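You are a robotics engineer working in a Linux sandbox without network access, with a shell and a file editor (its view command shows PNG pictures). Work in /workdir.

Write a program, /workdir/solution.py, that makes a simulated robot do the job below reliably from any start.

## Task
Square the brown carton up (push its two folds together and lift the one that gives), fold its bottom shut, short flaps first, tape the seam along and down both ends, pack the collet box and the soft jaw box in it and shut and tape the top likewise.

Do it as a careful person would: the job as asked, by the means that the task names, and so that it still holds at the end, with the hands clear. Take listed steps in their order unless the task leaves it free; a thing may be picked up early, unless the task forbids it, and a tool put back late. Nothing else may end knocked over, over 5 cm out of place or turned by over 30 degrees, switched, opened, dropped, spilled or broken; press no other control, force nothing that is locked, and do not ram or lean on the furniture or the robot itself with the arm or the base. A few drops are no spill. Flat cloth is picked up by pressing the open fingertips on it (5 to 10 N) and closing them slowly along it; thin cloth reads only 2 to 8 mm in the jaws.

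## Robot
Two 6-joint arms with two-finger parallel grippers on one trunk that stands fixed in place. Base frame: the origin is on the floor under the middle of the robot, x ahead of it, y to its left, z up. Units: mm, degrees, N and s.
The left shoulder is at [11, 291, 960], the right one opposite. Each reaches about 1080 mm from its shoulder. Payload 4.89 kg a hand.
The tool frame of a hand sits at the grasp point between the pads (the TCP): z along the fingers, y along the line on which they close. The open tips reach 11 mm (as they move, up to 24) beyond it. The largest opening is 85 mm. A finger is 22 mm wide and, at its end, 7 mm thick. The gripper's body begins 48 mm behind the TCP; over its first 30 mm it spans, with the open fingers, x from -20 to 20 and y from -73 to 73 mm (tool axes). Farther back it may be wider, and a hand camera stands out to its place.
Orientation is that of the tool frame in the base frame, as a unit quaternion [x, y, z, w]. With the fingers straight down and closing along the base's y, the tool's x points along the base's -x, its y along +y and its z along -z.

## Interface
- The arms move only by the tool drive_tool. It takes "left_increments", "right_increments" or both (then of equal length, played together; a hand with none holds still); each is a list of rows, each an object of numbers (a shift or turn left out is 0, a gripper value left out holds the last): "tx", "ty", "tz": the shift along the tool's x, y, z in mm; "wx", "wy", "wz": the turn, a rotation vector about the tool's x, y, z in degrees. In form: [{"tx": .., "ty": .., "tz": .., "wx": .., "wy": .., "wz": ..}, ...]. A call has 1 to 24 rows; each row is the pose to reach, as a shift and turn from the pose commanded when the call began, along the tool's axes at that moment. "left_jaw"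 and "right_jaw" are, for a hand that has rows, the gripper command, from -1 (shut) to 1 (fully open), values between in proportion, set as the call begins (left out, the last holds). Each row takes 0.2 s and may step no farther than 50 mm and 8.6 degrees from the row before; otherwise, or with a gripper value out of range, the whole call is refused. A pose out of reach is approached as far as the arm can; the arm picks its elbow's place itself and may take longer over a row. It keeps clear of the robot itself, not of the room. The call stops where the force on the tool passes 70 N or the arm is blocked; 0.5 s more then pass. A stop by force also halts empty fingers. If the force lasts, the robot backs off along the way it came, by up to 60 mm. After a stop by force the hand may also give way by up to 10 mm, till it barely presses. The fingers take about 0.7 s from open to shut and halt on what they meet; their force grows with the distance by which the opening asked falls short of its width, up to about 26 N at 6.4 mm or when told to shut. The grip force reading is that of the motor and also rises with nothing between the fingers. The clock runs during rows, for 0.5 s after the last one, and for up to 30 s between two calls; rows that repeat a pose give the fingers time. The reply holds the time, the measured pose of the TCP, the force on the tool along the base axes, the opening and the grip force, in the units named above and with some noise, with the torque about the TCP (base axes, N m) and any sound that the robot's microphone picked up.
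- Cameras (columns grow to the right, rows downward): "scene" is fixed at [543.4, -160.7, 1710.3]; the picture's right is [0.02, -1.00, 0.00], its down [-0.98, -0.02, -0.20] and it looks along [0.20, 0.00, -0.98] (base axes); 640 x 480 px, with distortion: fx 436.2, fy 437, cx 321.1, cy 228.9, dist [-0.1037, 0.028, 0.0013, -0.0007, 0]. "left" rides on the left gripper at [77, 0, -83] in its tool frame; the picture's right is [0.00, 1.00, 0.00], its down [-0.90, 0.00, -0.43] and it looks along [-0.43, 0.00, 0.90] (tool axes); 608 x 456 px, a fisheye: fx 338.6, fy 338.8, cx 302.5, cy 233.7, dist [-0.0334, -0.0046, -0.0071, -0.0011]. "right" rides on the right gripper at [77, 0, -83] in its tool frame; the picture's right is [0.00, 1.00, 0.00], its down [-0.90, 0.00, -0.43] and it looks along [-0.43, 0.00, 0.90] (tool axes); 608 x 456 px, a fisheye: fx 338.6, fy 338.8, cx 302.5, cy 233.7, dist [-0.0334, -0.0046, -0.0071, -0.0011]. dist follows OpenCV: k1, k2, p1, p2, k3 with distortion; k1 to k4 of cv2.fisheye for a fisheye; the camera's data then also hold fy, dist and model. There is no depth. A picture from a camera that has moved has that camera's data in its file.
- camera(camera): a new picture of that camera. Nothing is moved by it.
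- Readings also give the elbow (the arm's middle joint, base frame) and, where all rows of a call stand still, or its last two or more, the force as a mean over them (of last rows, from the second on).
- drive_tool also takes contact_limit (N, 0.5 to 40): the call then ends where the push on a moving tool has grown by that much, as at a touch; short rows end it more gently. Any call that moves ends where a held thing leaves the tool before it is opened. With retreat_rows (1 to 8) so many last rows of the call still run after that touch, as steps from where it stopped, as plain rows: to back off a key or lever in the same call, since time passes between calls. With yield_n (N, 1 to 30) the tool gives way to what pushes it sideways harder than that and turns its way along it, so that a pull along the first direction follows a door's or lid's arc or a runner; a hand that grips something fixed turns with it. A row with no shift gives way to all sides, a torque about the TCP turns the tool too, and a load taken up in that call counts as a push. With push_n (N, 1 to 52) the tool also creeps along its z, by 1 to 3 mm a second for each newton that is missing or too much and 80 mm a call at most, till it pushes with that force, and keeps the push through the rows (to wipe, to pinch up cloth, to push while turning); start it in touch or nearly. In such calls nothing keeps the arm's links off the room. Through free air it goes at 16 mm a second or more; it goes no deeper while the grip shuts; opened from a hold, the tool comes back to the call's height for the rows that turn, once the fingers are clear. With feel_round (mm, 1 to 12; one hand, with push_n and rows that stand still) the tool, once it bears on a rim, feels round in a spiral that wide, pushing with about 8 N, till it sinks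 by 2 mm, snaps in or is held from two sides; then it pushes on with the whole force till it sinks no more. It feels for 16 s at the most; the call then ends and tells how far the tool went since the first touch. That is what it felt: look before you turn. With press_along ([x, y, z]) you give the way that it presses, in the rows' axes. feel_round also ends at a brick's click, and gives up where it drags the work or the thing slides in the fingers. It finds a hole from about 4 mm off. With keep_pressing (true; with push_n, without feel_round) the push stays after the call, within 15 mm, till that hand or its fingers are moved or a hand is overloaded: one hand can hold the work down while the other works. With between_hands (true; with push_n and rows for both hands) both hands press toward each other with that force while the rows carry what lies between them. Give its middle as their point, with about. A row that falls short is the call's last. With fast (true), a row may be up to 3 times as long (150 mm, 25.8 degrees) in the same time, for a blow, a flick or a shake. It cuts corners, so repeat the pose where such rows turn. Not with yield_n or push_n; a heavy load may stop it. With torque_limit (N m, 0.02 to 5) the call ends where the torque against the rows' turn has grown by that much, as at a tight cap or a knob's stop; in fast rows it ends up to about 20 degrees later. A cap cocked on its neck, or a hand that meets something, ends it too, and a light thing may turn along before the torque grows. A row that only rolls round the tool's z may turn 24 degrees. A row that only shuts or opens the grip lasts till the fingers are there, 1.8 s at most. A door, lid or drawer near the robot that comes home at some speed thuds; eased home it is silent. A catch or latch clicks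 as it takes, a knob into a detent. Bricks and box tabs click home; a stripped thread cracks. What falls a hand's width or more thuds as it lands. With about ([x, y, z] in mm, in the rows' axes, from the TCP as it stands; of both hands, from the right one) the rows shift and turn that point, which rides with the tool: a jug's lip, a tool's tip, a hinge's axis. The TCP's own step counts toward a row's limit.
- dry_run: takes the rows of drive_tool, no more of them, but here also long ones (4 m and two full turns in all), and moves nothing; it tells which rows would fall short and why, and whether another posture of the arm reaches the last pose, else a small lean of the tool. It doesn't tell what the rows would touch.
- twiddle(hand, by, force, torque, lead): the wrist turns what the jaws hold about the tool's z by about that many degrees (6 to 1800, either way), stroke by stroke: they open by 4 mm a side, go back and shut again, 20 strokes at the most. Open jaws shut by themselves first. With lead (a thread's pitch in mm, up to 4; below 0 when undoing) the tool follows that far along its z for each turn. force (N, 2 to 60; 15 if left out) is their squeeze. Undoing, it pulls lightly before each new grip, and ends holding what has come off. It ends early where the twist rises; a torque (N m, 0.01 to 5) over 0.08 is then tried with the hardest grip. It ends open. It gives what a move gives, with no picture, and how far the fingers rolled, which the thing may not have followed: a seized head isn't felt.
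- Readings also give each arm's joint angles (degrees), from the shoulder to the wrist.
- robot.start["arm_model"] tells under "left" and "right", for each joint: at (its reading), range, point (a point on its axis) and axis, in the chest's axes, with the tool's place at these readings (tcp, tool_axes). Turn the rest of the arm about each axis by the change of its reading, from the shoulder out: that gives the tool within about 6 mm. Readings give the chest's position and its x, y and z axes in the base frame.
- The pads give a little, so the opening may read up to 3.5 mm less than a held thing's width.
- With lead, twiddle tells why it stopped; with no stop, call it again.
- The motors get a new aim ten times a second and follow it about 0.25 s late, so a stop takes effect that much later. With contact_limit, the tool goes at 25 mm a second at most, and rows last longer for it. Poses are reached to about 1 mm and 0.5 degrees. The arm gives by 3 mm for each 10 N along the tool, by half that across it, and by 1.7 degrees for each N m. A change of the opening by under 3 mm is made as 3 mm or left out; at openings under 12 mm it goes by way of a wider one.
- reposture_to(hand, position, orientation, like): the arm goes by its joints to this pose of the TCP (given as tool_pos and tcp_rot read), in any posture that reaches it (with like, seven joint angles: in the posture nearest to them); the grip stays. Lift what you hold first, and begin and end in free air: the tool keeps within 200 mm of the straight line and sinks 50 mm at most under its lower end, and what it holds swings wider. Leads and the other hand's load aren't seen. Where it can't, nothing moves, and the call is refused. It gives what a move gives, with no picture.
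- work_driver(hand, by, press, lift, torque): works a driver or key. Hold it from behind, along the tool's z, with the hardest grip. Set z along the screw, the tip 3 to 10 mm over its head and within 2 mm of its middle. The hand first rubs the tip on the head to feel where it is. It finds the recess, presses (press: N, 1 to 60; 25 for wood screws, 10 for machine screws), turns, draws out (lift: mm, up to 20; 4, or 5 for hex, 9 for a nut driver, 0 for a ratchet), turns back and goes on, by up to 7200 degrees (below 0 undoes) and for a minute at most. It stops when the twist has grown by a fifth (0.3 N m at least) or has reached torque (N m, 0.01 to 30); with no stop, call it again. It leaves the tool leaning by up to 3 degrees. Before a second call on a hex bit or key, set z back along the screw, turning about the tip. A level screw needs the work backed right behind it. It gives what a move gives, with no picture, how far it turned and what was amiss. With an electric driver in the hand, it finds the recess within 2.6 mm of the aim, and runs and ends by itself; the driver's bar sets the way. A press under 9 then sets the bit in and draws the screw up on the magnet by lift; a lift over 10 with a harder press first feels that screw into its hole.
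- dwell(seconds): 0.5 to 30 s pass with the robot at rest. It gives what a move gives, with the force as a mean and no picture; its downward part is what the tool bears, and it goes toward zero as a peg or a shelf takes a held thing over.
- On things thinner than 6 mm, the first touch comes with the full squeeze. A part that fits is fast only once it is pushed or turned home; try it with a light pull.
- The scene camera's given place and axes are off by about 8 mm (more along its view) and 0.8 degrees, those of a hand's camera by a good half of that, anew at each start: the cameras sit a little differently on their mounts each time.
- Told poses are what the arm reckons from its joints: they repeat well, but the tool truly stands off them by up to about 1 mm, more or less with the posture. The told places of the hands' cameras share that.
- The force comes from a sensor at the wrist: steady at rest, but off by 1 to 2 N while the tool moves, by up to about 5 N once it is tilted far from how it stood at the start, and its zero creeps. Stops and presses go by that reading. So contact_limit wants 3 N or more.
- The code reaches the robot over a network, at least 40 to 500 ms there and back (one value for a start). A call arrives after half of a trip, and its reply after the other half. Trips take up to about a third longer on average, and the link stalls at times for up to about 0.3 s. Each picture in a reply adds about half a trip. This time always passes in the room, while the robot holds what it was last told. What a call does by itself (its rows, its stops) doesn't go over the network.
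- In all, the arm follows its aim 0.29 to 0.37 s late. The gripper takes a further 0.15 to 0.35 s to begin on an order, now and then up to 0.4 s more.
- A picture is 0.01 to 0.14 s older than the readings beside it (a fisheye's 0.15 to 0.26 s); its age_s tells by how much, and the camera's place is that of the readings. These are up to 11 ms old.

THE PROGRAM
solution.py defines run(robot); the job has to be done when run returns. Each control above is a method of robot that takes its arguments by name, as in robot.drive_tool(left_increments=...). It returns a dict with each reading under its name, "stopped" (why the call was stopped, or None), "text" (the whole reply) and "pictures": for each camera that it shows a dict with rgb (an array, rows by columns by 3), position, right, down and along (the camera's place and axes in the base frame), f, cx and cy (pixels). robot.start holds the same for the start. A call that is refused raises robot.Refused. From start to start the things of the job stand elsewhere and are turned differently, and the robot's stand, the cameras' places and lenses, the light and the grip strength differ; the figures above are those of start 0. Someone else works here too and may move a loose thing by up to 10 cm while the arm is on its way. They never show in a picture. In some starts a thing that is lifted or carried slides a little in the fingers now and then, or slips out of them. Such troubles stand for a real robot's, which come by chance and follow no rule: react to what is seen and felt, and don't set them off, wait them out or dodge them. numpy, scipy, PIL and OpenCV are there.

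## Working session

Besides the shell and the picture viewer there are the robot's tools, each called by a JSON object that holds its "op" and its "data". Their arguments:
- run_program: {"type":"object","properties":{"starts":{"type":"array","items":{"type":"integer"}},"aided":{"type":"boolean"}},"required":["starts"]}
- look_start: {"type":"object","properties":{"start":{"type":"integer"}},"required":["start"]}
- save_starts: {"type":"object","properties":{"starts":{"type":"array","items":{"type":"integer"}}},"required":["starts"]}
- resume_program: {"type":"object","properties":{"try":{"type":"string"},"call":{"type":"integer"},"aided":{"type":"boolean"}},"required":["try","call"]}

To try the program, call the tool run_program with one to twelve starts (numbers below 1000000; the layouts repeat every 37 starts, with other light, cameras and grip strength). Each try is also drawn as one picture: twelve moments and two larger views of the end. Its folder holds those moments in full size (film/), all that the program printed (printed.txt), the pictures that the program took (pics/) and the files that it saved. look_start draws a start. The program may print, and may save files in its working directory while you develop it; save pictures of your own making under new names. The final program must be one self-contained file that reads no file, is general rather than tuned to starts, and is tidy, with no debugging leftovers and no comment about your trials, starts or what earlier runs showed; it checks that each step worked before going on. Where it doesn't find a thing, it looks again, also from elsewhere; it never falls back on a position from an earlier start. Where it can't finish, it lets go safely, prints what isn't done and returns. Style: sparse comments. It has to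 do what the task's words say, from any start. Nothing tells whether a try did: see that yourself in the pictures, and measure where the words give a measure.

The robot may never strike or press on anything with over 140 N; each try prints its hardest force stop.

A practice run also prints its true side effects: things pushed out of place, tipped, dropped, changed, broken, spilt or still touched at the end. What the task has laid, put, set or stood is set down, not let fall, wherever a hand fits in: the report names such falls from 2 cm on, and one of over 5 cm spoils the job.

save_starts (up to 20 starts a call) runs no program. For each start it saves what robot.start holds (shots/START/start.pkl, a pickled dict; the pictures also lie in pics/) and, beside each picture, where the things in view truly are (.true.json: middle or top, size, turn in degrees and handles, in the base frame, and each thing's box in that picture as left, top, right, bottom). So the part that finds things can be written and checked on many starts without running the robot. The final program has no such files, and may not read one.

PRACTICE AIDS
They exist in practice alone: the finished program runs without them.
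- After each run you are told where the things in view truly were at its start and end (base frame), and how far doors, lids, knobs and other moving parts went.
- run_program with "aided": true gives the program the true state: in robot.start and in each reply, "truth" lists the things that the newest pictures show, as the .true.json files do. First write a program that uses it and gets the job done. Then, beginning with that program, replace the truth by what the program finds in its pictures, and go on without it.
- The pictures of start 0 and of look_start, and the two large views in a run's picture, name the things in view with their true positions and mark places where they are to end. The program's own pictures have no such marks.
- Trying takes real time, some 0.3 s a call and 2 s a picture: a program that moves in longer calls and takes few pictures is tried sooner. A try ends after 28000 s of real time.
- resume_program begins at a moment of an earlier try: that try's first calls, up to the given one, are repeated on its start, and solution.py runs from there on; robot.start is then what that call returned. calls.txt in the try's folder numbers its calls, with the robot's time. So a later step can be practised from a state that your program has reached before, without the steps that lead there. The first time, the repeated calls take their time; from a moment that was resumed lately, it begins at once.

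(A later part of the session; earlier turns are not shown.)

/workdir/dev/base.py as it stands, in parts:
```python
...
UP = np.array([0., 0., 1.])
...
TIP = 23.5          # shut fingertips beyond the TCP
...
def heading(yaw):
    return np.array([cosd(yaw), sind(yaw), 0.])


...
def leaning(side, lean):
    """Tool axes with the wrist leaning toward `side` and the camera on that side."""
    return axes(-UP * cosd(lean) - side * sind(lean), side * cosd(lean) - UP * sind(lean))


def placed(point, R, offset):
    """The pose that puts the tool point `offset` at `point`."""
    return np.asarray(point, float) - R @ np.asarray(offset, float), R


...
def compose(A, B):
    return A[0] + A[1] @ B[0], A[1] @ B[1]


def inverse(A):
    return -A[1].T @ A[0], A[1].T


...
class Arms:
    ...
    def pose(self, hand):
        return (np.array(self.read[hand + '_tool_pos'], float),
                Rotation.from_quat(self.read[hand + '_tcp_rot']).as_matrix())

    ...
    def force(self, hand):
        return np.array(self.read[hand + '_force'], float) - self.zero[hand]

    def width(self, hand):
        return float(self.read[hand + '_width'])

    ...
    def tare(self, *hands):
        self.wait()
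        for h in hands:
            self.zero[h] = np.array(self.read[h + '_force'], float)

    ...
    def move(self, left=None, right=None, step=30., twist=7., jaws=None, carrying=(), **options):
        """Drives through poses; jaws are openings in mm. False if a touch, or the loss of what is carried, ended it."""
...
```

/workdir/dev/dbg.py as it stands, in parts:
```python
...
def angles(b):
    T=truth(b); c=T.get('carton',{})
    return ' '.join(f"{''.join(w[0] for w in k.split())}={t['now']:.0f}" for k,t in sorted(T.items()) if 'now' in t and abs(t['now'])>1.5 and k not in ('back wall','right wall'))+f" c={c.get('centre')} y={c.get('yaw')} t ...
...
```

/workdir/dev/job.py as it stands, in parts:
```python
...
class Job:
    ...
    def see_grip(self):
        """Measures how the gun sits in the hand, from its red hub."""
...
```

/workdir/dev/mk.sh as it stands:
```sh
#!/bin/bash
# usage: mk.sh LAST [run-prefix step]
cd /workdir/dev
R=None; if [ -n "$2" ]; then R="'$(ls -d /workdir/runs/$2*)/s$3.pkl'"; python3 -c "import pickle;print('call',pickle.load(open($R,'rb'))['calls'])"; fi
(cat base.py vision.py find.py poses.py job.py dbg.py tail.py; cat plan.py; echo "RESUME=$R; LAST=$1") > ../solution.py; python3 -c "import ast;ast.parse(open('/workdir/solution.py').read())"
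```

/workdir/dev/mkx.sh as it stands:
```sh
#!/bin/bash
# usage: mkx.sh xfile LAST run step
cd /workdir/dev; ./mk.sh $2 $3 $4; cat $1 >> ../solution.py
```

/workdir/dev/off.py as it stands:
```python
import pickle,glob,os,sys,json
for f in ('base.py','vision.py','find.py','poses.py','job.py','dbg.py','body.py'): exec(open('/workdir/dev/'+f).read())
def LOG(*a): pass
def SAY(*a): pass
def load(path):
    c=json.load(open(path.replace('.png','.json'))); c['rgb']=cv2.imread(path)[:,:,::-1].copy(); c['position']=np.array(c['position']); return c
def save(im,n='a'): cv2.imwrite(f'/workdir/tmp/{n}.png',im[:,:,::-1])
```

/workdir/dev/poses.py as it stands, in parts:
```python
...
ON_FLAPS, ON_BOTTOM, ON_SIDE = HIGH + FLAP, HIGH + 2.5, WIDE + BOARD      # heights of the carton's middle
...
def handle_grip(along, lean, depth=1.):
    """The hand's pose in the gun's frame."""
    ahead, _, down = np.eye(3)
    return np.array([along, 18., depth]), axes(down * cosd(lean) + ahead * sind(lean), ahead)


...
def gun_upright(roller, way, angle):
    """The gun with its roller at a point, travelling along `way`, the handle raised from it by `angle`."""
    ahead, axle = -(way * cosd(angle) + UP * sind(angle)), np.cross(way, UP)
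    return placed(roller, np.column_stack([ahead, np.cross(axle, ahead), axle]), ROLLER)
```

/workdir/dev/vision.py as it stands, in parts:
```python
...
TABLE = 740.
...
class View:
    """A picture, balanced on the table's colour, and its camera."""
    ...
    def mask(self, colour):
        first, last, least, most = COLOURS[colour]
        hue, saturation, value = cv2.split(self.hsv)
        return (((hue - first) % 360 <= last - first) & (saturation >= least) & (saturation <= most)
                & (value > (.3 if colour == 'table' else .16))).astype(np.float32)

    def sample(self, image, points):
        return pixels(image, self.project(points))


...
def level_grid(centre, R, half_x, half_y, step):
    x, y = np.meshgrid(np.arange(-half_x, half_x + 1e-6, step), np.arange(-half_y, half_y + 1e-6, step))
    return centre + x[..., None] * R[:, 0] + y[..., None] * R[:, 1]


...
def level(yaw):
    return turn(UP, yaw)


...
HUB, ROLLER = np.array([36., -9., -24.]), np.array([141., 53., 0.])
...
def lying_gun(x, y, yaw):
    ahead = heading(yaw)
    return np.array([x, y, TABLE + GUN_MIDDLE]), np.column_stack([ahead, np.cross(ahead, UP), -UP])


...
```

{"op": "resume_program", "data": {"try": "037_start21", "call": 331, "aided": true}}

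```text
start 21: the program ran to its end; ended at 976 s after 98 calls; force stops 0; side effects: none; picture: runs/038_start21/film.png
truly, at the start (base frame, mm): brown carton middle [736.0, -145.0, 742.0], turned -18.0 degrees; collet box middle [632.0, 62.0, 758.0], turned 97.0 degrees; brown carton inside top [723.0, -188.0, 813.0], turned -18.0 degrees; soft jaw box middle [789.0, 63.0, 760.0], turned 143.0 degrees; brown carton left top flap middle [733.0, -58.0, 748.0], turned to 0.0 degrees (shut 90.0, open 0.0); brown carton left bottom flap middle [683.0, -215.0, 748.0], turned to 0.0 degrees (shut 90.0, open 0.0); brown carton front top flap middle [763.0, -63.0, 742.0], turned to 0.0 degrees (shut 90.0, open 0.0); brown carton front bottom flap middle [710.0, -228.0, 742.0], turned to 0.0 degrees (shut 90.0, open 0.0); brown carton left wall middle [708.0, -136.0, 748.0], turned to 2.0 degrees (shut 90.0, open 0.0); leaflet middle [1026.0, 110.0, 873.0], turned -34.0 degrees; brown carton back bottom flap middle [843.0, -270.0, 751.0], turned to 0.0 degrees (shut 90.0, open 0.0); brown carton back top flap middle [896.0, -106.0, 751.0], turned to 0.0 degrees (shut 90.0, open 0.0); brown carton back wall middle [870.0, -188.0, 751.0], turned to 178.0 degrees (shut 90.0, open 0.0)
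truly, at the end (base frame, mm): brown carton middle [731.0, -9.0, 792.0], turned -41.0 degrees
truly, parts that move: brown carton left top flap turns from 90 (shut) to 0 (open) degrees: 0 at the start, 0 to 115.8 on the way, 89.9 at the end; brown carton left bottom flap turns from 90 (shut) to 0 (open) degrees: 0 at the start, 0 to 89.8 on the way, 89.7 at the end; brown carton front top flap turns from 90 (shut) to 0 (open) degrees: 0 at the start, -44.1 to 90.3 on the way, 90.2 at the end; brown carton front bottom flap turns from 90 (shut) to 0 (open) degrees: 0 at the start, 0 to 90.2 on the way, 90 at the end; brown carton left wall turns from 90 (shut) to 0 (open) degrees: 2 at the start, 2 to 87.7 on the way, 87.6 at the end; brown carton back bottom flap turns from 90 (shut) to 0 (open) degrees: 0 at the start, 0 to 90 on the way, 90 at the end; brown carton back top flap turns from 90 (shut) to 0 (open) degrees: 0 at the start, -47 to 90.3 on the way, 90.1 at the end; brown carton back wall turns from 90 (shut) to 0 (open) degrees: 178 at the start, 92.3 to 178 on the way, 92.4 at the end
MSG t 862.0 heard rip, rip
  [45  8 66] [47.6  0.1 12. ] w22.1   rip, rip t862 L [-2.7  0.1 10.5] R [0.4 2.1 4.8] bbf=90 btf=90 fbf=90 ftf=90 lbf=90 ltf=90 lw=88 rbf=90 rtf=90 c=[721, -4, 792] y=-45 t=90
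  STOP t 863.8 stopped in row 3 (left hand): the held thing left the tool; the commanded pose is now the 
  MSG t 877.3 heard rip, rip, rip, rip
  [-101.3    8.    45. ] [-99.2  -0.2  10.3] w22.1  rip, rip, rip, rip rip t879 L [-1.9 -1.5  9.6] R [-1.1  1.8  3. ] bbf=90 btf=90 fbf=90 ftf=90 lbf=90 ltf=90 lw=88 rbf=90 rtf=90 c=[721, -4, 792] y=-45 t=90
  [-125.3   -7.    24. ] [-125.     0.9   -8.4] w22.1   t884 L [-1.8 -1.6  9.7] R [-1.5  1.5 -2.6] bbf=90 btf=90 fbf=90 ftf=90 lbf=90 ltf=90 lw=88 rbf=90 rtf=90 c=[721, -4, 792] y=-45 t=90
  wall -121.2 3.5 t887 L [ 1.3 -0.6  9.1] R [-2.7 -0.1 -0.9] bbf=90 btf=90 fbf=90 ftf=90 lbf=90 ltf=90 lw=88 rbf=90 rtf=90 c=[722, -4, 792] y=-45 t=90
  wall -121.2 4.7 t888 L [ 1.3 -0.8  8.9] R [-4.9 -0.1  0.1] bbf=90 btf=90 fbf=90 ftf=90 lbf=90 ltf=90 lw=88 rbf=90 rtf=90 c=[722, -4, 792] y=-45 t=90
  [-116.5  -56.    24. ] [-115.2   -1.1  -54.5] w22.8   t890 L [ 3.3 -0.7  9.1] R [ 0.5  0.2 -0.6] bbf=90 btf=90 fbf=90 ftf=90 lbf=90 ltf=90 lw=88 rbf=90 rtf=90 c=[731, -9, 792] y=-41 t=90
  [-121.7  -45.    56. ] [-120.6   -1.5  -44.1] w22.4   t894 L [ 2.8 -0.4  9.3] R [ 1.   0.1 -1. ] bbf=90 btf=90 fbf=90 ftf=90 lbf=90 ltf=90 lw=88 rbf=90 rtf=90 c=[731, -9, 792] y=-41 t=90
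  [-120.2  -45.    60. ] [-119.6   -0.8  -44. ] w22.1   t897 L [ 2.8 -0.5  9.1] R [ 0.8  0.4 -0.2] bbf=90 btf=90 fbf=90 ftf=90 lbf=90 ltf=90 lw=88 rbf=90 rtf=90 c=[731, -9, 792] y=-41 t=90
  [-119.2  -45.    63. ] [-118.5   -0.3  -43.3] w22.1   t900 L [ 2.7 -0.6  9.1] R [0.6 0.6 0.1] bbf=90 btf=90 fbf=90 ftf=90 lbf=90 ltf=90 lw=88 rbf=90 rtf=90 c=[731, -9, 792] y=-41 t=90
  MSG t 907.5 heard snap
  [220  45 128] [222.1  -0.6  46.1] w22.1  snap t908 L [ 0.5 -0.2 -0.2] R [ 1.1 -1.2  1.6] bbf=90 btf=90 fbf=90 ftf=90 lbf=90 ltf=90 lw=88 rbf=90 rtf=90 c=[731, -9, 792] y=-41 t=90
  laid [ 0.  0. -6.] t918 L [ 0.2 -0.1 -0.6] R [2.5 1.8 3.1] bbf=90 btf=90 fbf=90 ftf=90 lbf=90 ltf=90 lw=88 rbf=90 rtf=90 c=[731, -9, 792] y=-41 t=90
carton t935 [686.  -63.9 -41.4  92.3  89.7  90.   89.7  89.9] 110 0.11 | true [686. -65.] bbf=90 btf=90 fbf=90 ftf=90 lbf=90 ltf=90 lw=88 rbf=90 rtf=90 c=[731, -9, 792] y=-41 t=90
== 10 finish call 414
gun t942 [1074.  -391.5   28.4] [1074.0, -392.0, 769.0] 29.0 
gun t971 [1116.1 -394.2   49.8] [1117.0, -394.0, 769.0] 50.0 
== end call 429
```

```bash
cd /workdir; cut -c1-150 runs/038_start21/printed.txt | head -40
```

```text
== 8 fold_top call 331
  bent True t735 L [1.1 0.4 4.6] R [-0.1 -1.6  5.9] bbf=90 btf=-25 fbf=90 ftf=-24 lbf=90 ltf=115 lw=88 rbf=90 rtf=117 c=[721, -4, 792] y=-45 t=90
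  off t745 L [-0.8 -0.1  1. ] R [ 0.2 -1.4  1.9] bbf=90 btf=-25 fbf=90 ftf=-23 lbf=90 ltf=68 lw=88 rbf=90 rtf=70 c=[721, -4, 792] y=-45 t=90
carton t747 [671.6 -56.9 -45.3  92.4 -23.2  72.  -23.3  71.1] 89 0.04 | true [672.5 -56.5] bbf=90 btf=-25 fbf=90 ftf=-23 lbf=90 ltf=68 lw=88 rbf=90 rt
  pinched 3.7 t757 L [-3.7  1.8  1.3] R [-0.4 -0.   2.4] bbf=90 btf=-25 fbf=90 ftf=-23 lbf=90 ltf=91 lw=88 rbf=90 rtf=91 c=[721, -4, 792] y=-45 t=90
  rolled t761 L [-1.8  0.6  3. ] R [-0.5  0.9  2.6] bbf=90 btf=-25 fbf=90 ftf=62 lbf=90 ltf=91 lw=88 rbf=90 rtf=91 c=[721, -4, 792] y=-45 t=90
  held t770 L [-2.1  0.3  3.5] R [-0.3 -0.   0.1] bbf=90 btf=-25 fbf=90 ftf=62 lbf=90 ltf=89 lw=88 rbf=90 rtf=87 c=[721, -4, 792] y=-45 t=90
  tucked t775 L [-0.9  0.1  1. ] R [-0.3  0.1  0. ] bbf=90 btf=-25 fbf=90 ftf=34 lbf=90 ltf=88 lw=88 rbf=90 rtf=82 c=[721, -4, 792] y=-45 t=90
carton t781 [671.2 -58.4 -45.5  92.3 -22.3  73.3  33.2  79.7] 146 0.09 | true [672. -57.] bbf=90 btf=-25 fbf=90 ftf=34 lbf=90 ltf=88 lw=88 rbf=90 rtf=
  bent True t792 L [-0.9  1.8  5.2] R [-0.4 -4.7  7.4] bbf=90 btf=87 fbf=90 ftf=87 lbf=90 ltf=90 lw=88 rbf=90 rtf=90 c=[721, -4, 792] y=-45 t=90
  off t801 L [-1.4  0.1  1.4] R [-0.1 -1.2  2.4] bbf=90 btf=50 fbf=90 ftf=51 lbf=90 ltf=88 lw=88 rbf=90 rtf=88 c=[721, -4, 792] y=-45 t=90
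carton t804 [672.8 -57.3 -45.9  93.3  50.9  89.6  51.2  89.4] 163 0.04 | true [672.5 -57. ] bbf=90 btf=50 fbf=90 ftf=51 lbf=90 ltf=88 lw=88 rbf=90 rtf
== 9 tape call 362
gun t812 [1072.2 -390.1   29.1] [1072.0, -390.0, 769.0] 29.0 
grip t834 [-44.7  32.9   0.9   2. ] 36 0.0 
carton t837 [673.9 -59.1 -45.   94.4  50.3  90.1  50.6  89.4] 115 0.03 | true [672.5 -57. ] bbf=90 btf=50 fbf=90 ftf=51 lbf=90 ltf=88 lw=88 rbf=90 rtf
  [135 -60 135] [135.1   0.4 -60. ] w22.1   t845 L [ 2.9 -0.4 10. ] R [-2.3 -4.9  1.4] bbf=90 btf=86 fbf=90 ftf=85 lbf=90 ltf=90 lw=88 rbf=90 rtf=90 c
  wall 112.7 3.5 t850 L [-3.9  0.2 11.4] R [ 4.4 -0.   0.1] bbf=90 btf=90 fbf=90 ftf=90 lbf=90 ltf=90 lw=88 rbf=90 rtf=90 c=[721, -4, 792] y=-45 t=90
  MSG t 852.6 heard snap, rip
  [109.2 -10.  135. ] [111.7   0.  -13.6] w22.1  snap, rip t853 L [-3.5  0.3 11.2] R [ 4.   0.2 -1.2] bbf=90 btf=90 fbf=90 ftf=90 lbf=90 ltf=90 lw=88 
  MSG t 862.0 heard rip, rip
  [45  8 66] [47.6  0.1 12. ] w22.1   rip, rip t862 L [-2.7  0.1 10.5] R [0.4 2.1 4.8] bbf=90 btf=90 fbf=90 ftf=90 lbf=90 ltf=90 lw=88 rbf=90 rtf=90 c
  STOP t 863.8 stopped in row 3 (left hand): the held thing left the tool; the commanded pose is now the 
  MSG t 877.3 heard rip, rip, rip, rip
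  [-101.3    8.    45. ] [-99.2  -0.2  10.3] w22.1  rip, rip, rip, rip rip t879 L [-1.9 -1.5  9.6] R [-1.1  1.8  3. ] bbf=90 btf=90 fbf=90 ftf=90 lbf=
  [-125.3   -7.    24. ] [-125.     0.9   -8.4] w22.1   t884 L [-1.8 -1.6  9.7] R [-1.5  1.5 -2.6] bbf=90 btf=90 fbf=90 ftf=90 lbf=90 ltf=90 lw=88 rbf
  wall -121.2 3.5 t887 L [ 1.3 -0.6  9.1] R [-2.7 -0.1 -0.9] bbf=90 btf=90 fbf=90 ftf=90 lbf=90 ltf=90 lw=88 rbf=90 rtf=90 c=[722, -4, 792] y=-45 t=90
  wall -121.2 4.7 t888 L [ 1.3 -0.8  8.9] R [-4.9 -0.1  0.1] bbf=90 btf=90 fbf=90 ftf=90 lbf=90 ltf=90 lw=88 rbf=90 rtf=90 c=[722, -4, 792] y=-45 t=90
  [-116.5  -56.    24. ] [-115.2   -1.1  -54.5] w22.8   t890 L [ 3.3 -0.7  9.1] R [ 0.5  0.2 -0.6] bbf=90 btf=90 fbf=90 ftf=90 lbf=90 ltf=90 lw=88 rbf
  [-121.7  -45.    56. ] [-120.6   -1.5  -44.1] w22.4   t894 L [ 2.8 -0.4  9.3] R [ 1.   0.1 -1. ] bbf=90 btf=90 fbf=90 ftf=90 lbf=90 ltf=90 lw=88 rbf
  [-120.2  -45.    60. ] [-119.6   -0.8  -44. ] w22.1   t897 L [ 2.8 -0.5  9.1] R [ 0.8  0.4 -0.2] bbf=90 btf=90 fbf=90 ftf=90 lbf=90 ltf=90 lw=88 rbf
  [-119.2  -45.    63. ] [-118.5   -0.3  -43.3] w22.1   t900 L [ 2.7 -0.6  9.1] R [0.6 0.6 0.1] bbf=90 btf=90 fbf=90 ftf=90 lbf=90 ltf=90 lw=88 rbf=90
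  MSG t 907.5 heard snap
  [220  45 128] [222.1  -0.6  46.1] w22.1  snap t908 L [ 0.5 -0.2 -0.2] R [ 1.1 -1.2  1.6] bbf=90 btf=90 fbf=90 ftf=90 lbf=90 ltf=90 lw=88 rbf=90 rtf=
  laid [ 0.  0. -6.] t918 L [ 0.2 -0.1 -0.6] R [2.5 1.8 3.1] bbf=90 btf=90 fbf=90 ftf=90 lbf=90 ltf=90 lw=88 rbf=90 rtf=90 c=[731, -9, 792] y=-41 t=90
carton t935 [686.  -63.9 -41.4  92.3  89.7  90.   89.7  89.9] 110 0.11 | true [686. -65.] bbf=90 btf=90 fbf=90 ftf=90 lbf=90 ltf=90 lw=88 rbf=90 rtf=9
== 10 finish call 414
gun t942 [1074.  -391.5   28.4] [1074.0, -392.0, 769.0] 29.0 
gun t971 [1116.1 -394.2   49.8] [1117.0, -394.0, 769.0] 50.0 
== end call 429
```

View /workdir/runs/038_start21/film.png

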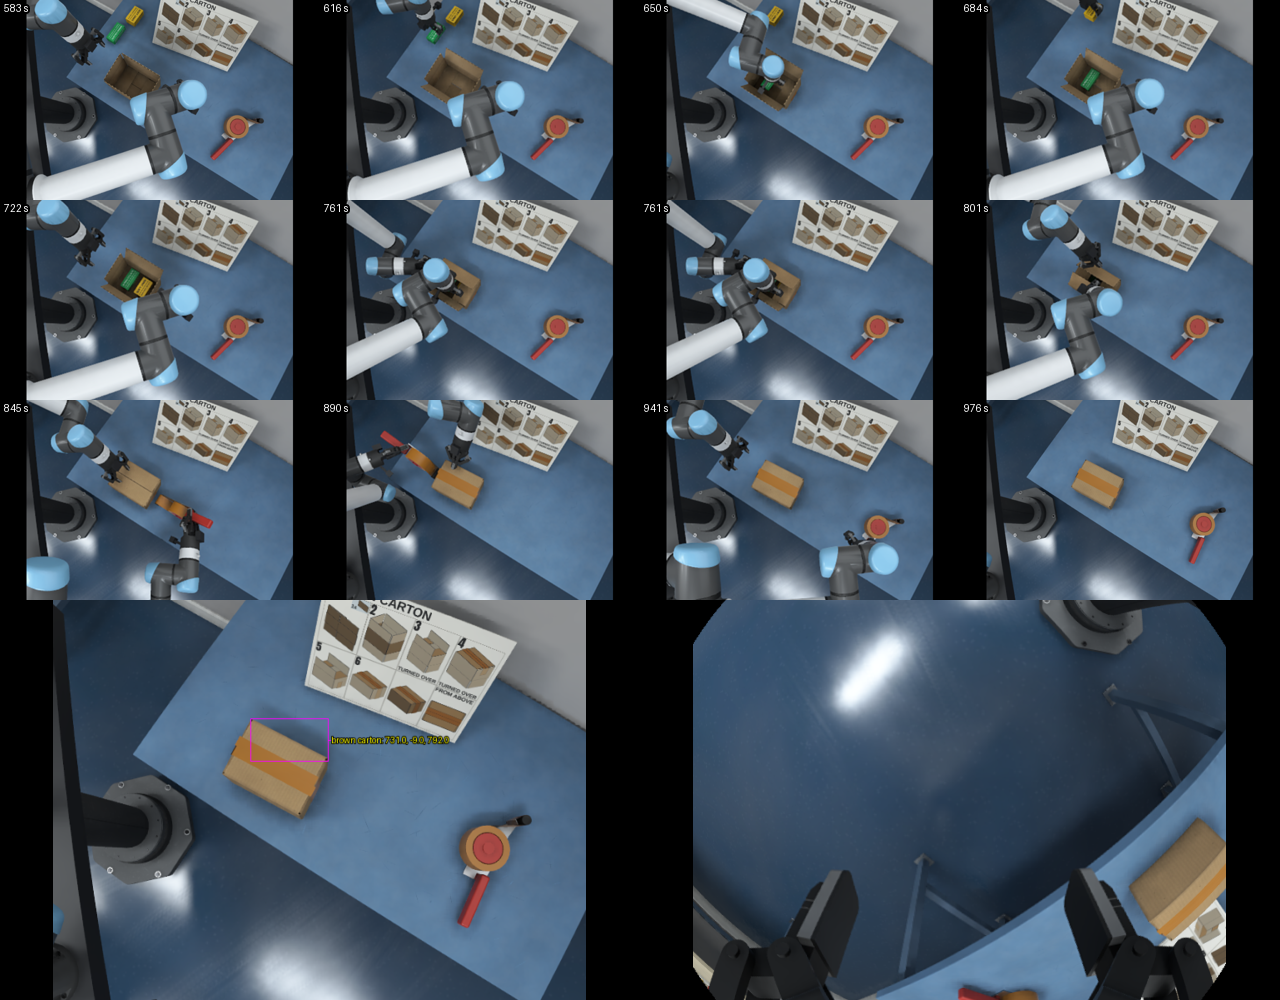

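```bash
cd /workdir; cat > tmp/v.py <<'E'
exec(open('/workdir/dev/off.py').read())
run=sys.argv[1]
fs=sorted(glob.glob(f'/workdir/runs/{run}*/k*_taped.pkl'))
ims=[pickle.load(open(f,'rb'))['pic']['rgb'] for f in fs]
print(fs)
save(np.vstack([np.hstack(ims[i:i+2]) for i in range(0,len(ims),2)]))
E
python3 tmp/v.py 038
```

```text
['/workdir/runs/038_start21/k001_taped.pkl', '/workdir/runs/038_start21/k002_taped.pkl']
```

View /workdir/tmp/a.png

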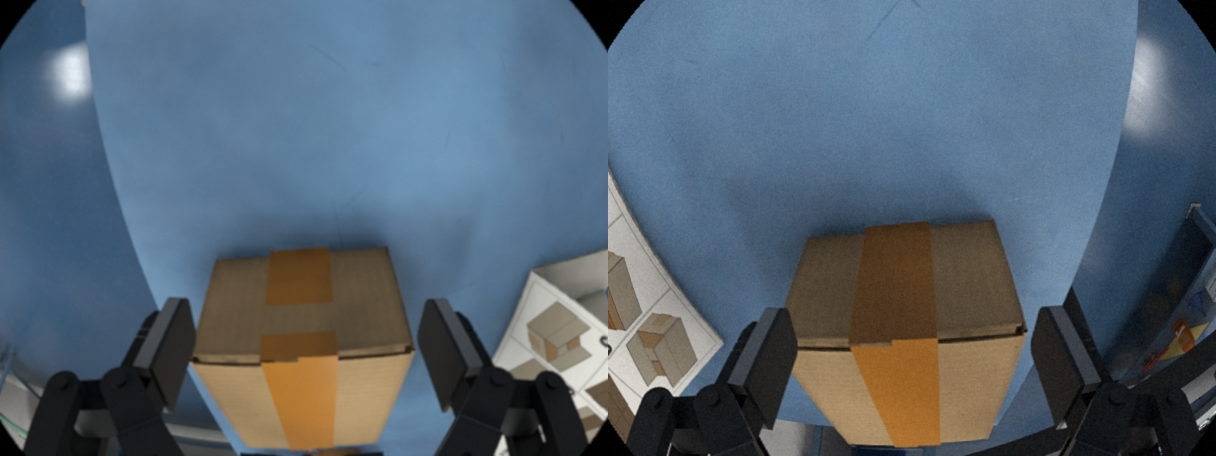

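```bash
cd /workdir; grep -n -A32 '^grip' runs/032_start21/printed.txt | cut -c1-135 | head -45; ls runs/038_start21 runs/038_start21/film | head -40; sed -n '370,400p' runs/038_start21/calls.txt | cut -c1-200
```

```text
4:grip t379 [-41.8  25.9   1.    2.2] 36 0.0 
5-carton t382 [680.9 -55.2 -40.2  86.9  50.7  90.2  51.3  89.4] 147 0.06 | true [679.5 -53.5] bbf=52 fbf=51 lbf=91 lw=88 rbf=89 c=[631,
6-  [104 -70 135] [111.    0.4 -69.2] w22.1   t393 L [-2.1  0.   6.6] R [-0.9 -0.2 -0.2] bbf=83 fbf=84 lbf=91 lw=87 rbf=90 c=[630, -106
7-  [110.5 -55.  135. ] [114.2  -0.4 -57.8] w22.1   t396 L [-4.8 -1.1 13.4] R [ 3.8 -0.  -1.1] bbf=90 fbf=90 lbf=91 lw=87 rbf=90 c=[630
8-  [110.5 -40.  135. ] [114.   -0.7 -43. ] w22.1  rip t398 L [-4.7 -1.1 13.3] R [ 3.9 -0.1 -1.2] bbf=90 fbf=90 lbf=91 lw=87 rbf=90 c=[
9-  [110.5 -25.  135. ] [113.6  -0.6 -27.6] w22.1  rip t399 L [-4.5 -0.8 13.2] R [ 4.1 -0.1 -0.8] bbf=90 fbf=90 lbf=91 lw=87 rbf=90 c=[
10-  [110.5 -10.  135. ] [113.8  -0.7 -13.1] w22.1  rip t400 L [-5.1 -1.  13.5] R [ 4.1 -0.5 -1. ] bbf=90 fbf=90 lbf=91 lw=87 rbf=90 c=
11-  [101   9  68] [102.9   0.1  10.5] w22.1    t408 L [-4.  -0.9 13.2] R [1.8 1.1 0. ] bbf=90 fbf=90 lbf=91 lw=87 rbf=90 c=[630, -106,
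12-  [80  8 66] [82.9  0.2 13.4] w22.1  rip t409 L [-3.3 -0.4 12.8] R [0.5 1.2 6.6] bbf=90 fbf=90 lbf=91 lw=87 rbf=90 c=[630, -106, 861
13-  [45  8 66] [48.3  0.4 13.6] w22.1  rip t411 L [-3.4 -0.4 12.7] R [0.5 1.6 7.5] bbf=90 fbf=90 lbf=91 lw=87 rbf=90 c=[630, -106, 861
14-  STOP t 412.6 stopped in row 3 (left hand): the held thing left the tool; the commanded pose is now the 
15-  MSG t 424.7 heard rip, rip, rip
16-  [-50   8  55] [-45.5  -0.   11.8] w22.4  rip, rip, rip t425 L [-2.2 -0.6 12.3] R [-0.2  1.4  6.3] bbf=90 fbf=90 lbf=91 lw=87 rbf=9
17-  MSG t 427.4 heard rip, rip
18-  [-100    9   45] [-97.2  -0.4  11. ] w22.4  rip, rip t427 L [-2.3 -0.7 12.3] R [-0.3  1.6  2.9] bbf=90 fbf=90 lbf=91 lw=87 rbf=90 
19-  [-124   -7   24] [-124.2   -0.2   -8. ] w22.1   t431 L [-2.5 -0.6 12.5] R [-1.5  1.3 -2.2] bbf=90 fbf=90 lbf=91 lw=87 rbf=90 c=[63
20-  [-104   -7   24] [-117.6   -0.3   -9.2] w22.1  rip t433 L [0.3 0.3 1.8] R [-0.6  0.1 -0.1] bbf=90 fbf=90 lbf=91 lw=87 rbf=90 c=[63
21-  [-110.5  -20.    24. ] [-112.8    0.2  -19.1] w22.1  rip t436 L [ 1.8 -0.2 13.3] R [-4.1  0.2  1.2] bbf=90 fbf=90 lbf=91 lw=87 rbf
22-  [-110.5  -35.    24. ] [-112.8    0.7  -33.7] w22.1   t437 L [ 1.9 -0.6 12.9] R [-4.3  0.1  1.8] bbf=90 fbf=90 lbf=91 lw=87 rbf=90
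23-  [-110.5  -45.    24. ] [-112.8   -0.1  -44.1] w22.1  rip t438 L [ 2.2 -0.5 12.9] R [-5.5  0.3  2.1] bbf=90 fbf=90 lbf=91 lw=87 rbf
24-  [-110.5  -55.    24. ] [-112.9    0.6  -53.8] w22.1   t439 L [ 2.1 -0.5 13.1] R [-4.3  0.4  0.8] bbf=90 fbf=90 lbf=91 lw=87 rbf=90
25-  [-110.5  -68.    24. ] [-112.8    0.6  -66.6] w22.1   t440 L [ 1.9 -0.2 13.3] R [-5.1  0.5  1.6] bbf=90 fbf=90 lbf=91 lw=87 rbf=90
26-  [-110.5  -68.    32. ] [-113.1    0.7  -68.3] w22.1   t442 L [ 1.9 -0.4 13.2] R [-4.5  0.2 -0.3] bbf=90 fbf=90 lbf=91 lw=87 rbf=90
27-  [-110.5  -68.    38. ] [-113.1    0.3  -67.9] w22.1   t443 L [ 1.6 -0.3 13.1] R [-3.2  0.5 -0.2] bbf=90 fbf=90 lbf=91 lw=87 rbf=90
28-  [-110.5  -68.    43. ] [-112.9    0.3  -67.9] w22.1   t444 L [ 1.9 -0.2 12.7] R [-3.9  0.3  0. ] bbf=90 fbf=90 lbf=91 lw=87 rbf=90
29-  [-110.5  -68.    48. ] [-113.     0.3  -67. ] w22.1   t446 L [ 1.9 -0.2 13.1] R [-5.3  0.6  0.7] bbf=90 fbf=90 lbf=91 lw=87 rbf=90
30-  [-110.5  -68.    52. ] [-116.6    1.4  -65.6] w22.4   t447 L [ 3.9 -0.4 12.4] R [-10.7   0.7   4.7] bbf=90 fbf=90 lbf=91 lw=87 rbf
31-  [-110.5  -68.    56. ] [-118.5    1.7  -63.5] w22.4   t448 L [ 5.7 -0.1 12.3] R [-13.3  -0.7   9.2] bbf=90 fbf=90 lbf=91 lw=88 rbf
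32-  [-110.5  -68.    60. ] [-118.7    2.2  -62.4] w22.8   t449 L [ 6.1 -0.1 12.1] R [-14.3  -0.4  10.9] bbf=90 fbf=90 lbf=91 lw=88 rbf
33-  [-150  -64   55] [-150.     0.5  -62.8] w22.1   t451 L [ 3.9 -0.4 13. ] R [ 0.9  0.5 -0.3] bbf=90 fbf=90 lbf=91 lw=88 rbf=90 c=[64
34-  MSG t 457.5 heard snap, rip, snap
35-  laid [1.1 0.7 1.1] t468 L [ 0.4 -0.6 -0.3] R [1.9 2.5 0.6] bbf=90 btf=2 fbf=90 lbf=91 lw=88 rbf=90 c=[645, -109, 861] y=-35 t=90
36-carton t484 [688.8 -52.1 -35.1  86.2  88.7  90.   89.1  90. ] 123 0.05 | true [689. -52.] bbf=90 btf=2 fbf=90 lbf=91 lw=88 rbf=90 c=
runs/038_start21:
calls.txt
film
film.png
k000_grip.pkl
k001_taped.pkl
k002_taped.pkl
pics
printed.txt
s10.pkl
s11.pkl
s8.pkl
s9.pkl
solution.py

runs/038_start21/film:
00_583s.png
01_616s.png
02_650s.png
03_684s.png
04_722s.png
05_761s.png
06_761s.png
07_801s.png
08_845s.png
09_890s.png
10_941s.png
11_976s.png
370 831.1 s drive_tool
371 833.0 s drive_tool
372 834.1 s dwell
373 834.2 s camera
374 835.9 s drive_tool
375 837.0 s dwell
376 837.0 s camera
377 839.3 s drive_tool
378 840.4 s dwell
379 843.1 s drive_tool
380 845.3 s drive_tool
381 846.4 s dwell
382 848.4 s drive_tool
383 850.4 s drive_tool
384 852.6 s drive_tool
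385 858.1 s drive_tool
386 862.0 s drive_tool
387 863.8 s drive_tool
388 869.2 s drive_tool
389 870.3 s dwell
390 871.8 s drive_tool
391 877.3 s drive_tool
392 879.1 s drive_tool
393 883.5 s drive_tool
394 884.6 s dwell
395 885.8 s drive_tool
396 887.1 s drive_tool
397 888.0 s drive_tool
398 890.1 s drive_tool
399 893.7 s drive_tool
400 896.8 s drive_tool
```

View /workdir/runs/038_start21/film/09_890s.png

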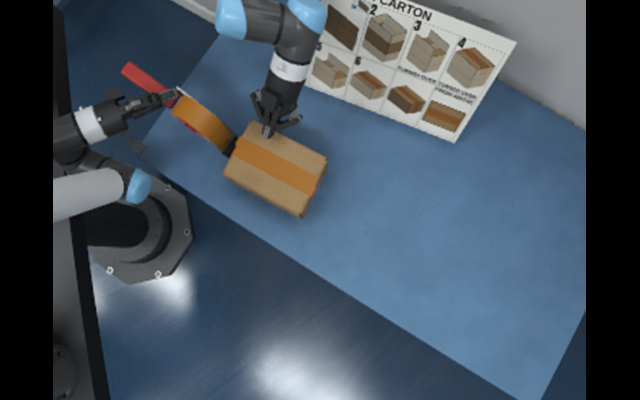

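```bash
cd /workdir; cat > dev/x4.py <<'E'
def run(robot):
    import pickle
    job=Job(robot); arms=job.arms
    G=handle_grip(-44.7,32.9,.9); job.gun_grip=G; yaw=-45.; job.yaw=yaw; a=heading(yaw); v=heading(yaw+90)
    top=np.array([673.9,-59.1,TABLE+2*ON_BOTTOM])
    far = placed(top - a * 40 + v * 58 - UP * 5, leaning(v, 40), [11, 0, TIP])
    arms.aim['left']=far
    arms.aim['right']=compose(gun_upright(top-a*125.3-UP*7,-a,24),G)
    def rol(): return compose(compose(arms.pose('right'),inverse(G)),(ROLLER,np.eye(3)))[0]
    def go(p):
        arms.heard=''
        arms.move(right=compose(gun_upright(top+a*p[0]+UP*p[1],-a,p[2]),G),step=4,twist=5)
        M=level(yaw).T
        print(p,M@(rol()-top),M@arms.force('right'),M@np.array(arms.read['right_wrist_torque'])*100,arms.width('right'),arms.heard,angles(arms)[-26:])
    job.see_grip()
    arms.tare('right')
    for p in [(-125,-7,24),(-122,-7,24),(-120,-7,24),(-118,-7,24),(-116.5,-7,24),(-116.5,-10,24),(-116.5,-14,24),(-116.5,-18,24),(-116.5,-23,24),(-116.5,-30,24),(-116.5,-40,24),(-116.5,-50,24)]:
        go(p)
    job.see_grip()
E
cd dev; ./mkx.sh x4.py 11 038 9
```

```text
call 362
```

{"op": "resume_program", "data": {"try": "038_start21", "call": 393, "aided": true}}

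```text
start 21: the program ran to its end; ended at 897 s after 15 calls; force stops 0; side effects: spares carton front top is still touched; carton gun is still touched; picture: runs/039_start21/film.png
truly, at the start (base frame, mm): brown carton middle [736.0, -145.0, 742.0], turned -18.0 degrees; collet box middle [632.0, 62.0, 758.0], turned 97.0 degrees; brown carton inside top [723.0, -188.0, 813.0], turned -18.0 degrees; soft jaw box middle [789.0, 63.0, 760.0], turned 143.0 degrees; brown carton left top flap middle [733.0, -58.0, 748.0], turned to 0.0 degrees (shut 90.0, open 0.0); brown carton left bottom flap middle [683.0, -215.0, 748.0], turned to 0.0 degrees (shut 90.0, open 0.0); brown carton front top flap middle [763.0, -63.0, 742.0], turned to 0.0 degrees (shut 90.0, open 0.0); brown carton front bottom flap middle [710.0, -228.0, 742.0], turned to 0.0 degrees (shut 90.0, open 0.0); brown carton left wall middle [708.0, -136.0, 748.0], turned to 2.0 degrees (shut 90.0, open 0.0); leaflet middle [1026.0, 110.0, 873.0], turned -34.0 degrees; brown carton back bottom flap middle [843.0, -270.0, 751.0], turned to 0.0 degrees (shut 90.0, open 0.0); brown carton back top flap middle [896.0, -106.0, 751.0], turned to 0.0 degrees (shut 90.0, open 0.0); brown carton back wall middle [870.0, -188.0, 751.0], turned to 178.0 degrees (shut 90.0, open 0.0)
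truly, at the end (base frame, mm): brown carton middle [726.0, -6.0, 792.0], turned -41.0 degrees; collet box middle [655.0, -29.0, 765.0], turned 49.0 degrees; brown carton front top flap middle [702.0, -33.0, 846.0], turned to 84.6 degrees (shut 90.0, open 0.0); red tape gun middle [505.0, 103.0, 915.0], turned -52.0 degrees; brown carton left top flap middle [632.0, -17.0, 839.0], turned to 89.5 degrees (shut 90.0, open 0.0); brown carton back top flap middle [654.0, -96.0, 864.0], turned to 53.2 degrees (shut 90.0, open 0.0); brown carton left wall middle [604.0, 5.0, 792.0], turned to 87.7 degrees (shut 90.0, open 0.0); brown carton right top flap middle [730.0, -107.0, 840.0], turned to 89.1 degrees (shut 90.0, open 0.0); brown carton front bottom flap middle [702.0, -33.0, 742.0], turned to 90.0 degrees (shut 90.0, open 0.0); brown carton left bottom flap middle [632.0, -17.0, 745.0], turned to 89.7 degrees (shut 90.0, open 0.0); brown carton back wall middle [635.0, -118.0, 792.0], turned to 92.4 degrees (shut 90.0, open 0.0); brown carton right wall middle [757.0, -129.0, 792.0], turned to 87.6 degrees (shut 90.0, open 0.0); leaflet middle [1027.0, 114.0, 873.0], turned -35.0 degrees
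truly, parts that move: brown carton left top flap turns from 90 (shut) to 0 (open) degrees: 0 at the start, 0 to 115.8 on the way, 89.5 at the end; brown carton left bottom flap turns from 90 (shut) to 0 (open) degrees: 0 at the start, 0 to 89.8 on the way, 89.7 at the end; brown carton front top flap turns from 90 (shut) to 0 (open) degrees: 0 at the start, -23.5 to 90.3 on the way, 84.6 at the end; brown carton front bottom flap turns from 90 (shut) to 0 (open) degrees: 0 at the start, 0 to 90.1 on the way, 90 at the end; brown carton left wall turns from 90 (shut) to 0 (open) degrees: 2 at the start, 2 to 87.7 on the way, 87.7 at the end; brown carton back bottom flap turns from 90 (shut) to 0 (open) degrees: 0 at the start, 0 to 90 on the way, 90 at the end; brown carton back top flap turns from 90 (shut) to 0 (open) degrees: 0 at the start, -25.4 to 90.3 on the way, 53.2 at the end; brown carton back wall turns from 90 (shut) to 0 (open) degrees: 178 at the start, 92.3 to 178 on the way, 92.4 at the end
grip t883 [-43.3  20.3   1.2  -1.2] 18 0.14 
(-125, -7, 24) [-127.5   -0.8   -8.7] [-0.1  0.3  0. ] [-17.   38.2 -21. ] 22.1   =[721, -4, 792] y=-45 t=90
(-122, -7, 24) [-123.9   -0.8   -8.1] [-0.2  0.1 -0.4] [-14.1  33.9 -23. ] 22.1   =[721, -4, 792] y=-45 t=90
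(-120, -7, 24) [-122.3   -0.7   -8.7] [ 0.3  0.  -0.9] [ -7.8  33.2 -15. ] 22.1   =[721, -4, 792] y=-45 t=90
(-118, -7, 24) [-120.2   -0.5   -8.1] [-0.3 -0.3 -0.6] [ -9.2  33.2 -21. ] 22.1   =[721, -4, 792] y=-45 t=90
(-116.5, -7, 24) [-120.    -1.    -8.6] [-1.8 -0.1 -0.6] [ -8.5  46.7 -21. ] 22.1   =[721, -4, 792] y=-45 t=90
(-116.5, -10, 24) [-119.8   -0.8  -12.1] [-3.   0.1  0.9] [-13.4  43.1 -24. ] 22.1   =[721, -4, 792] y=-45 t=90
(-116.5, -14, 24) [-120.    -0.7  -12.2] [-3.2 -0.4  3.6] [-17.   14.1 -18. ] 22.1   =[721, -4, 792] y=-45 t=90
(-116.5, -18, 24) [-120.1    0.1  -13.5] [-7.8  0.6  8.1] [ -7.8 -16.3  -6. ] 22.1   =[721, -4, 792] y=-45 t=90
(-116.5, -23, 24) [-120.1   -0.2  -15.1] [-11.4   0.5  11.8] [ -6.4 -57.3 -13. ] 22.1   =[722, -4, 792] y=-45 t=90
(-116.5, -30, 24) [-121.2    1.2  -20.1] [-14.1   1.1  14.6] [ -0.7 -81.3   4. ] 22.8   =[722, -5, 792] y=-45 t=90
(-116.5, -40, 24) [-119.4    2.   -29.5] [-12.8   1.3  12.6] [ -3.5 -92.6  -1. ] 24.5   =[725, -6, 792] y=-43 t=90
(-116.5, -50, 24) [-119.7    2.2  -39.1] [-12.5   1.2  12.3] [ -7.1 -99.    7. ] 25.5   =[726, -6, 792] y=-41 t=90
grip t897 [-36.1  21.5   1.2 -12.2] 19 0.41
```

```bash
cd /workdir; ls runs/038_start21/pics | grep png; cat > tmp/v2.py <<'E'
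exec(open('/workdir/dev/off.py').read())
for run in ('031','032','038','039'):
  for f in sorted(glob.glob(f'/workdir/runs/{run}*/k*_grip.pkl')):
    d=pickle.load(open(f,'rb')); T={t['name']:t for t in d['truth']}
    g=T.get('red tape gun'); print(f[-30:],{k:v for k,v in g.items() if k not in('box','name')} if g else None)
    p,R=d['poses']['right']; print('   hand',p,'x',R[:,0].round(3).tolist(),'z',R[:,2].round(3).tolist())
E
python3 tmp/v2.py
```

```text
386_right.png
394_left.png
395_right.png
408_left.png
409_right.png
418_left.png
419_right.png
422_right.png
430_right.png
433_left.png
472_left.png
473_right.png
477_right.png
488_right.png
runs/031_start21/k000_grip.pkl {'centre': [920.0, -302.0, 966.0], 'size': [307.0, 125.0, 58.0], 'yaw': 131.0, 'tilt': 92, 'foot_top_z': [806.0, 1126.0], 'handles': [[948.0, -336.0, 1050.0]]}
   hand [ 929.  -312.1 1012.4] x [-0.696, 0.097, -0.712] z [0.461, 0.821, -0.338]
runs/032_start21/k000_grip.pkl {'centre': [919.0, -303.0, 969.0], 'size': [307.0, 125.0, 58.0], 'yaw': 134.0, 'tilt': 90, 'foot_top_z': [809.0, 1128.0], 'handles': [[950.0, -335.0, 1053.0]]}
   hand [ 929.  -311.8 1014.3] x [-0.698, 0.098, -0.709] z [0.456, 0.825, -0.334]
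runs/038_start21/k000_grip.pkl {'centre': [922.0, -298.0, 965.0], 'size': [307.0, 125.0, 58.0], 'yaw': 122.0, 'tilt': 96, 'foot_top_z': [804.0, 1127.0], 'handles': [[944.0, -338.0, 1049.0]]}
   hand [ 929.1 -312.  1013.1] x [-0.696, 0.097, -0.712] z [0.457, 0.824, -0.334]
runs/039_start21/k000_grip.pkl {'centre': [504.0, 102.0, 943.0], 'size': [307.0, 125.0, 58.0], 'yaw': -51.0, 'tilt': 88, 'foot_top_z': [822.0, 1064.0], 'handles': [[445.0, 173.0, 966.0]]}
   hand [473.4 139.9 945.7] x [0.163, -0.923, -0.35] z [0.943, 0.25, -0.22]
runs/039_start21/k001_grip.pkl {'centre': [505.0, 103.0, 915.0], 'size': [307.0, 125.0, 58.0], 'yaw': -52.0, 'tilt': 84, 'foot_top_z': [816.0, 1013.0], 'handles': [[445.0, 176.0, 919.0]]}
   hand [476.  137.8 908.3] x [0.185, -0.93, -0.318] z [0.948, 0.254, -0.192]
```

```bash
cd /workdir; cat > tmp/v3.py <<'E'
exec(open('/workdir/dev/off.py').read())
m={c:np.zeros(6) for c in ('scene','left','right')}
st=pickle.load(open('/workdir/runs/038_start21/s10.pkl','rb')); m=st['mounts']
v=View('right',load('/workdir/runs/038_start21/pics/422_right.png'),m)
p,R=lying_gun(1072.2,-390.1,29.1)
out=[]
for z in (-26,):
    g=level_grid(p+R@[90,10,z],R,80,80,.25)
    im=(np.clip(v.sample(v.rgb,g),0,1)**.6*255).astype(np.uint8).copy()
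    def px(x,y): return (int((x-10)*4),int((y+70)*4))
    cv2.circle(im,px(141,53),48,(255,255,0),1)
    for x in range(20,170,20): cv2.line(im,px(x,-70),px(x,-66),(255,255,255),1); cv2.putText(im,str(x),px(x-3,-62),0,.4,(255,255,255))
    for y in range(-60,90,20): cv2.putText(im,str(y),px(11,y),0,.4,(255,255,255))
    out.append(im)
out.append(cv2.resize(v.data['rgb'],(854,641)))
save(np.hstack(out))
E
python3 tmp/v3.py
```

```text
(no output)
```

View /workdir/tmp/a.png

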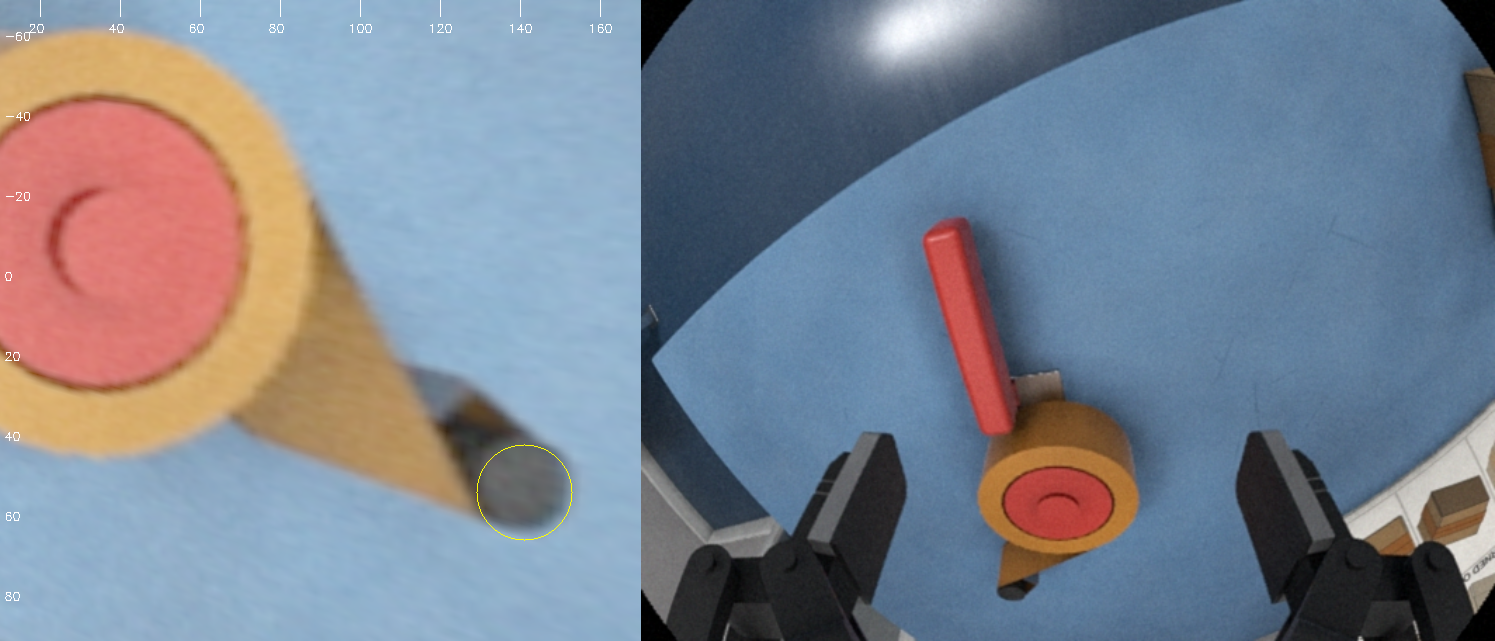

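```bash
cd /workdir; cat > tmp/v4.py <<'E'
exec(open('/workdir/dev/off.py').read())
ims=[]
for f in ['/workdir/runs/038_start21/k000_grip.pkl','/workdir/runs/039_start21/k000_grip.pkl']:
    d=pickle.load(open(f,'rb')); m=pickle.load(open('/workdir/runs/038_start21/s10.pkl','rb'))['mounts']
    v=View('right',d['pic'],m); im=(np.clip(v.rgb,0,1)*255).astype(np.uint8); ims.append(im)
    print(v.rgb.max(), (v.rgb/(d['pic']['rgb']/255+1e-6))[200,200])
    ims.append(np.repeat((v.mask('red')*255).astype(np.uint8)[...,None],3,2))
save(np.vstack([np.hstack(ims[:2]),np.hstack(ims[2:])]))
E
python3 tmp/v4.py
```

```text
1.0609046 [1.1 1.1 1.1]
1.3550023 [1.3 1.4 1.3]
```

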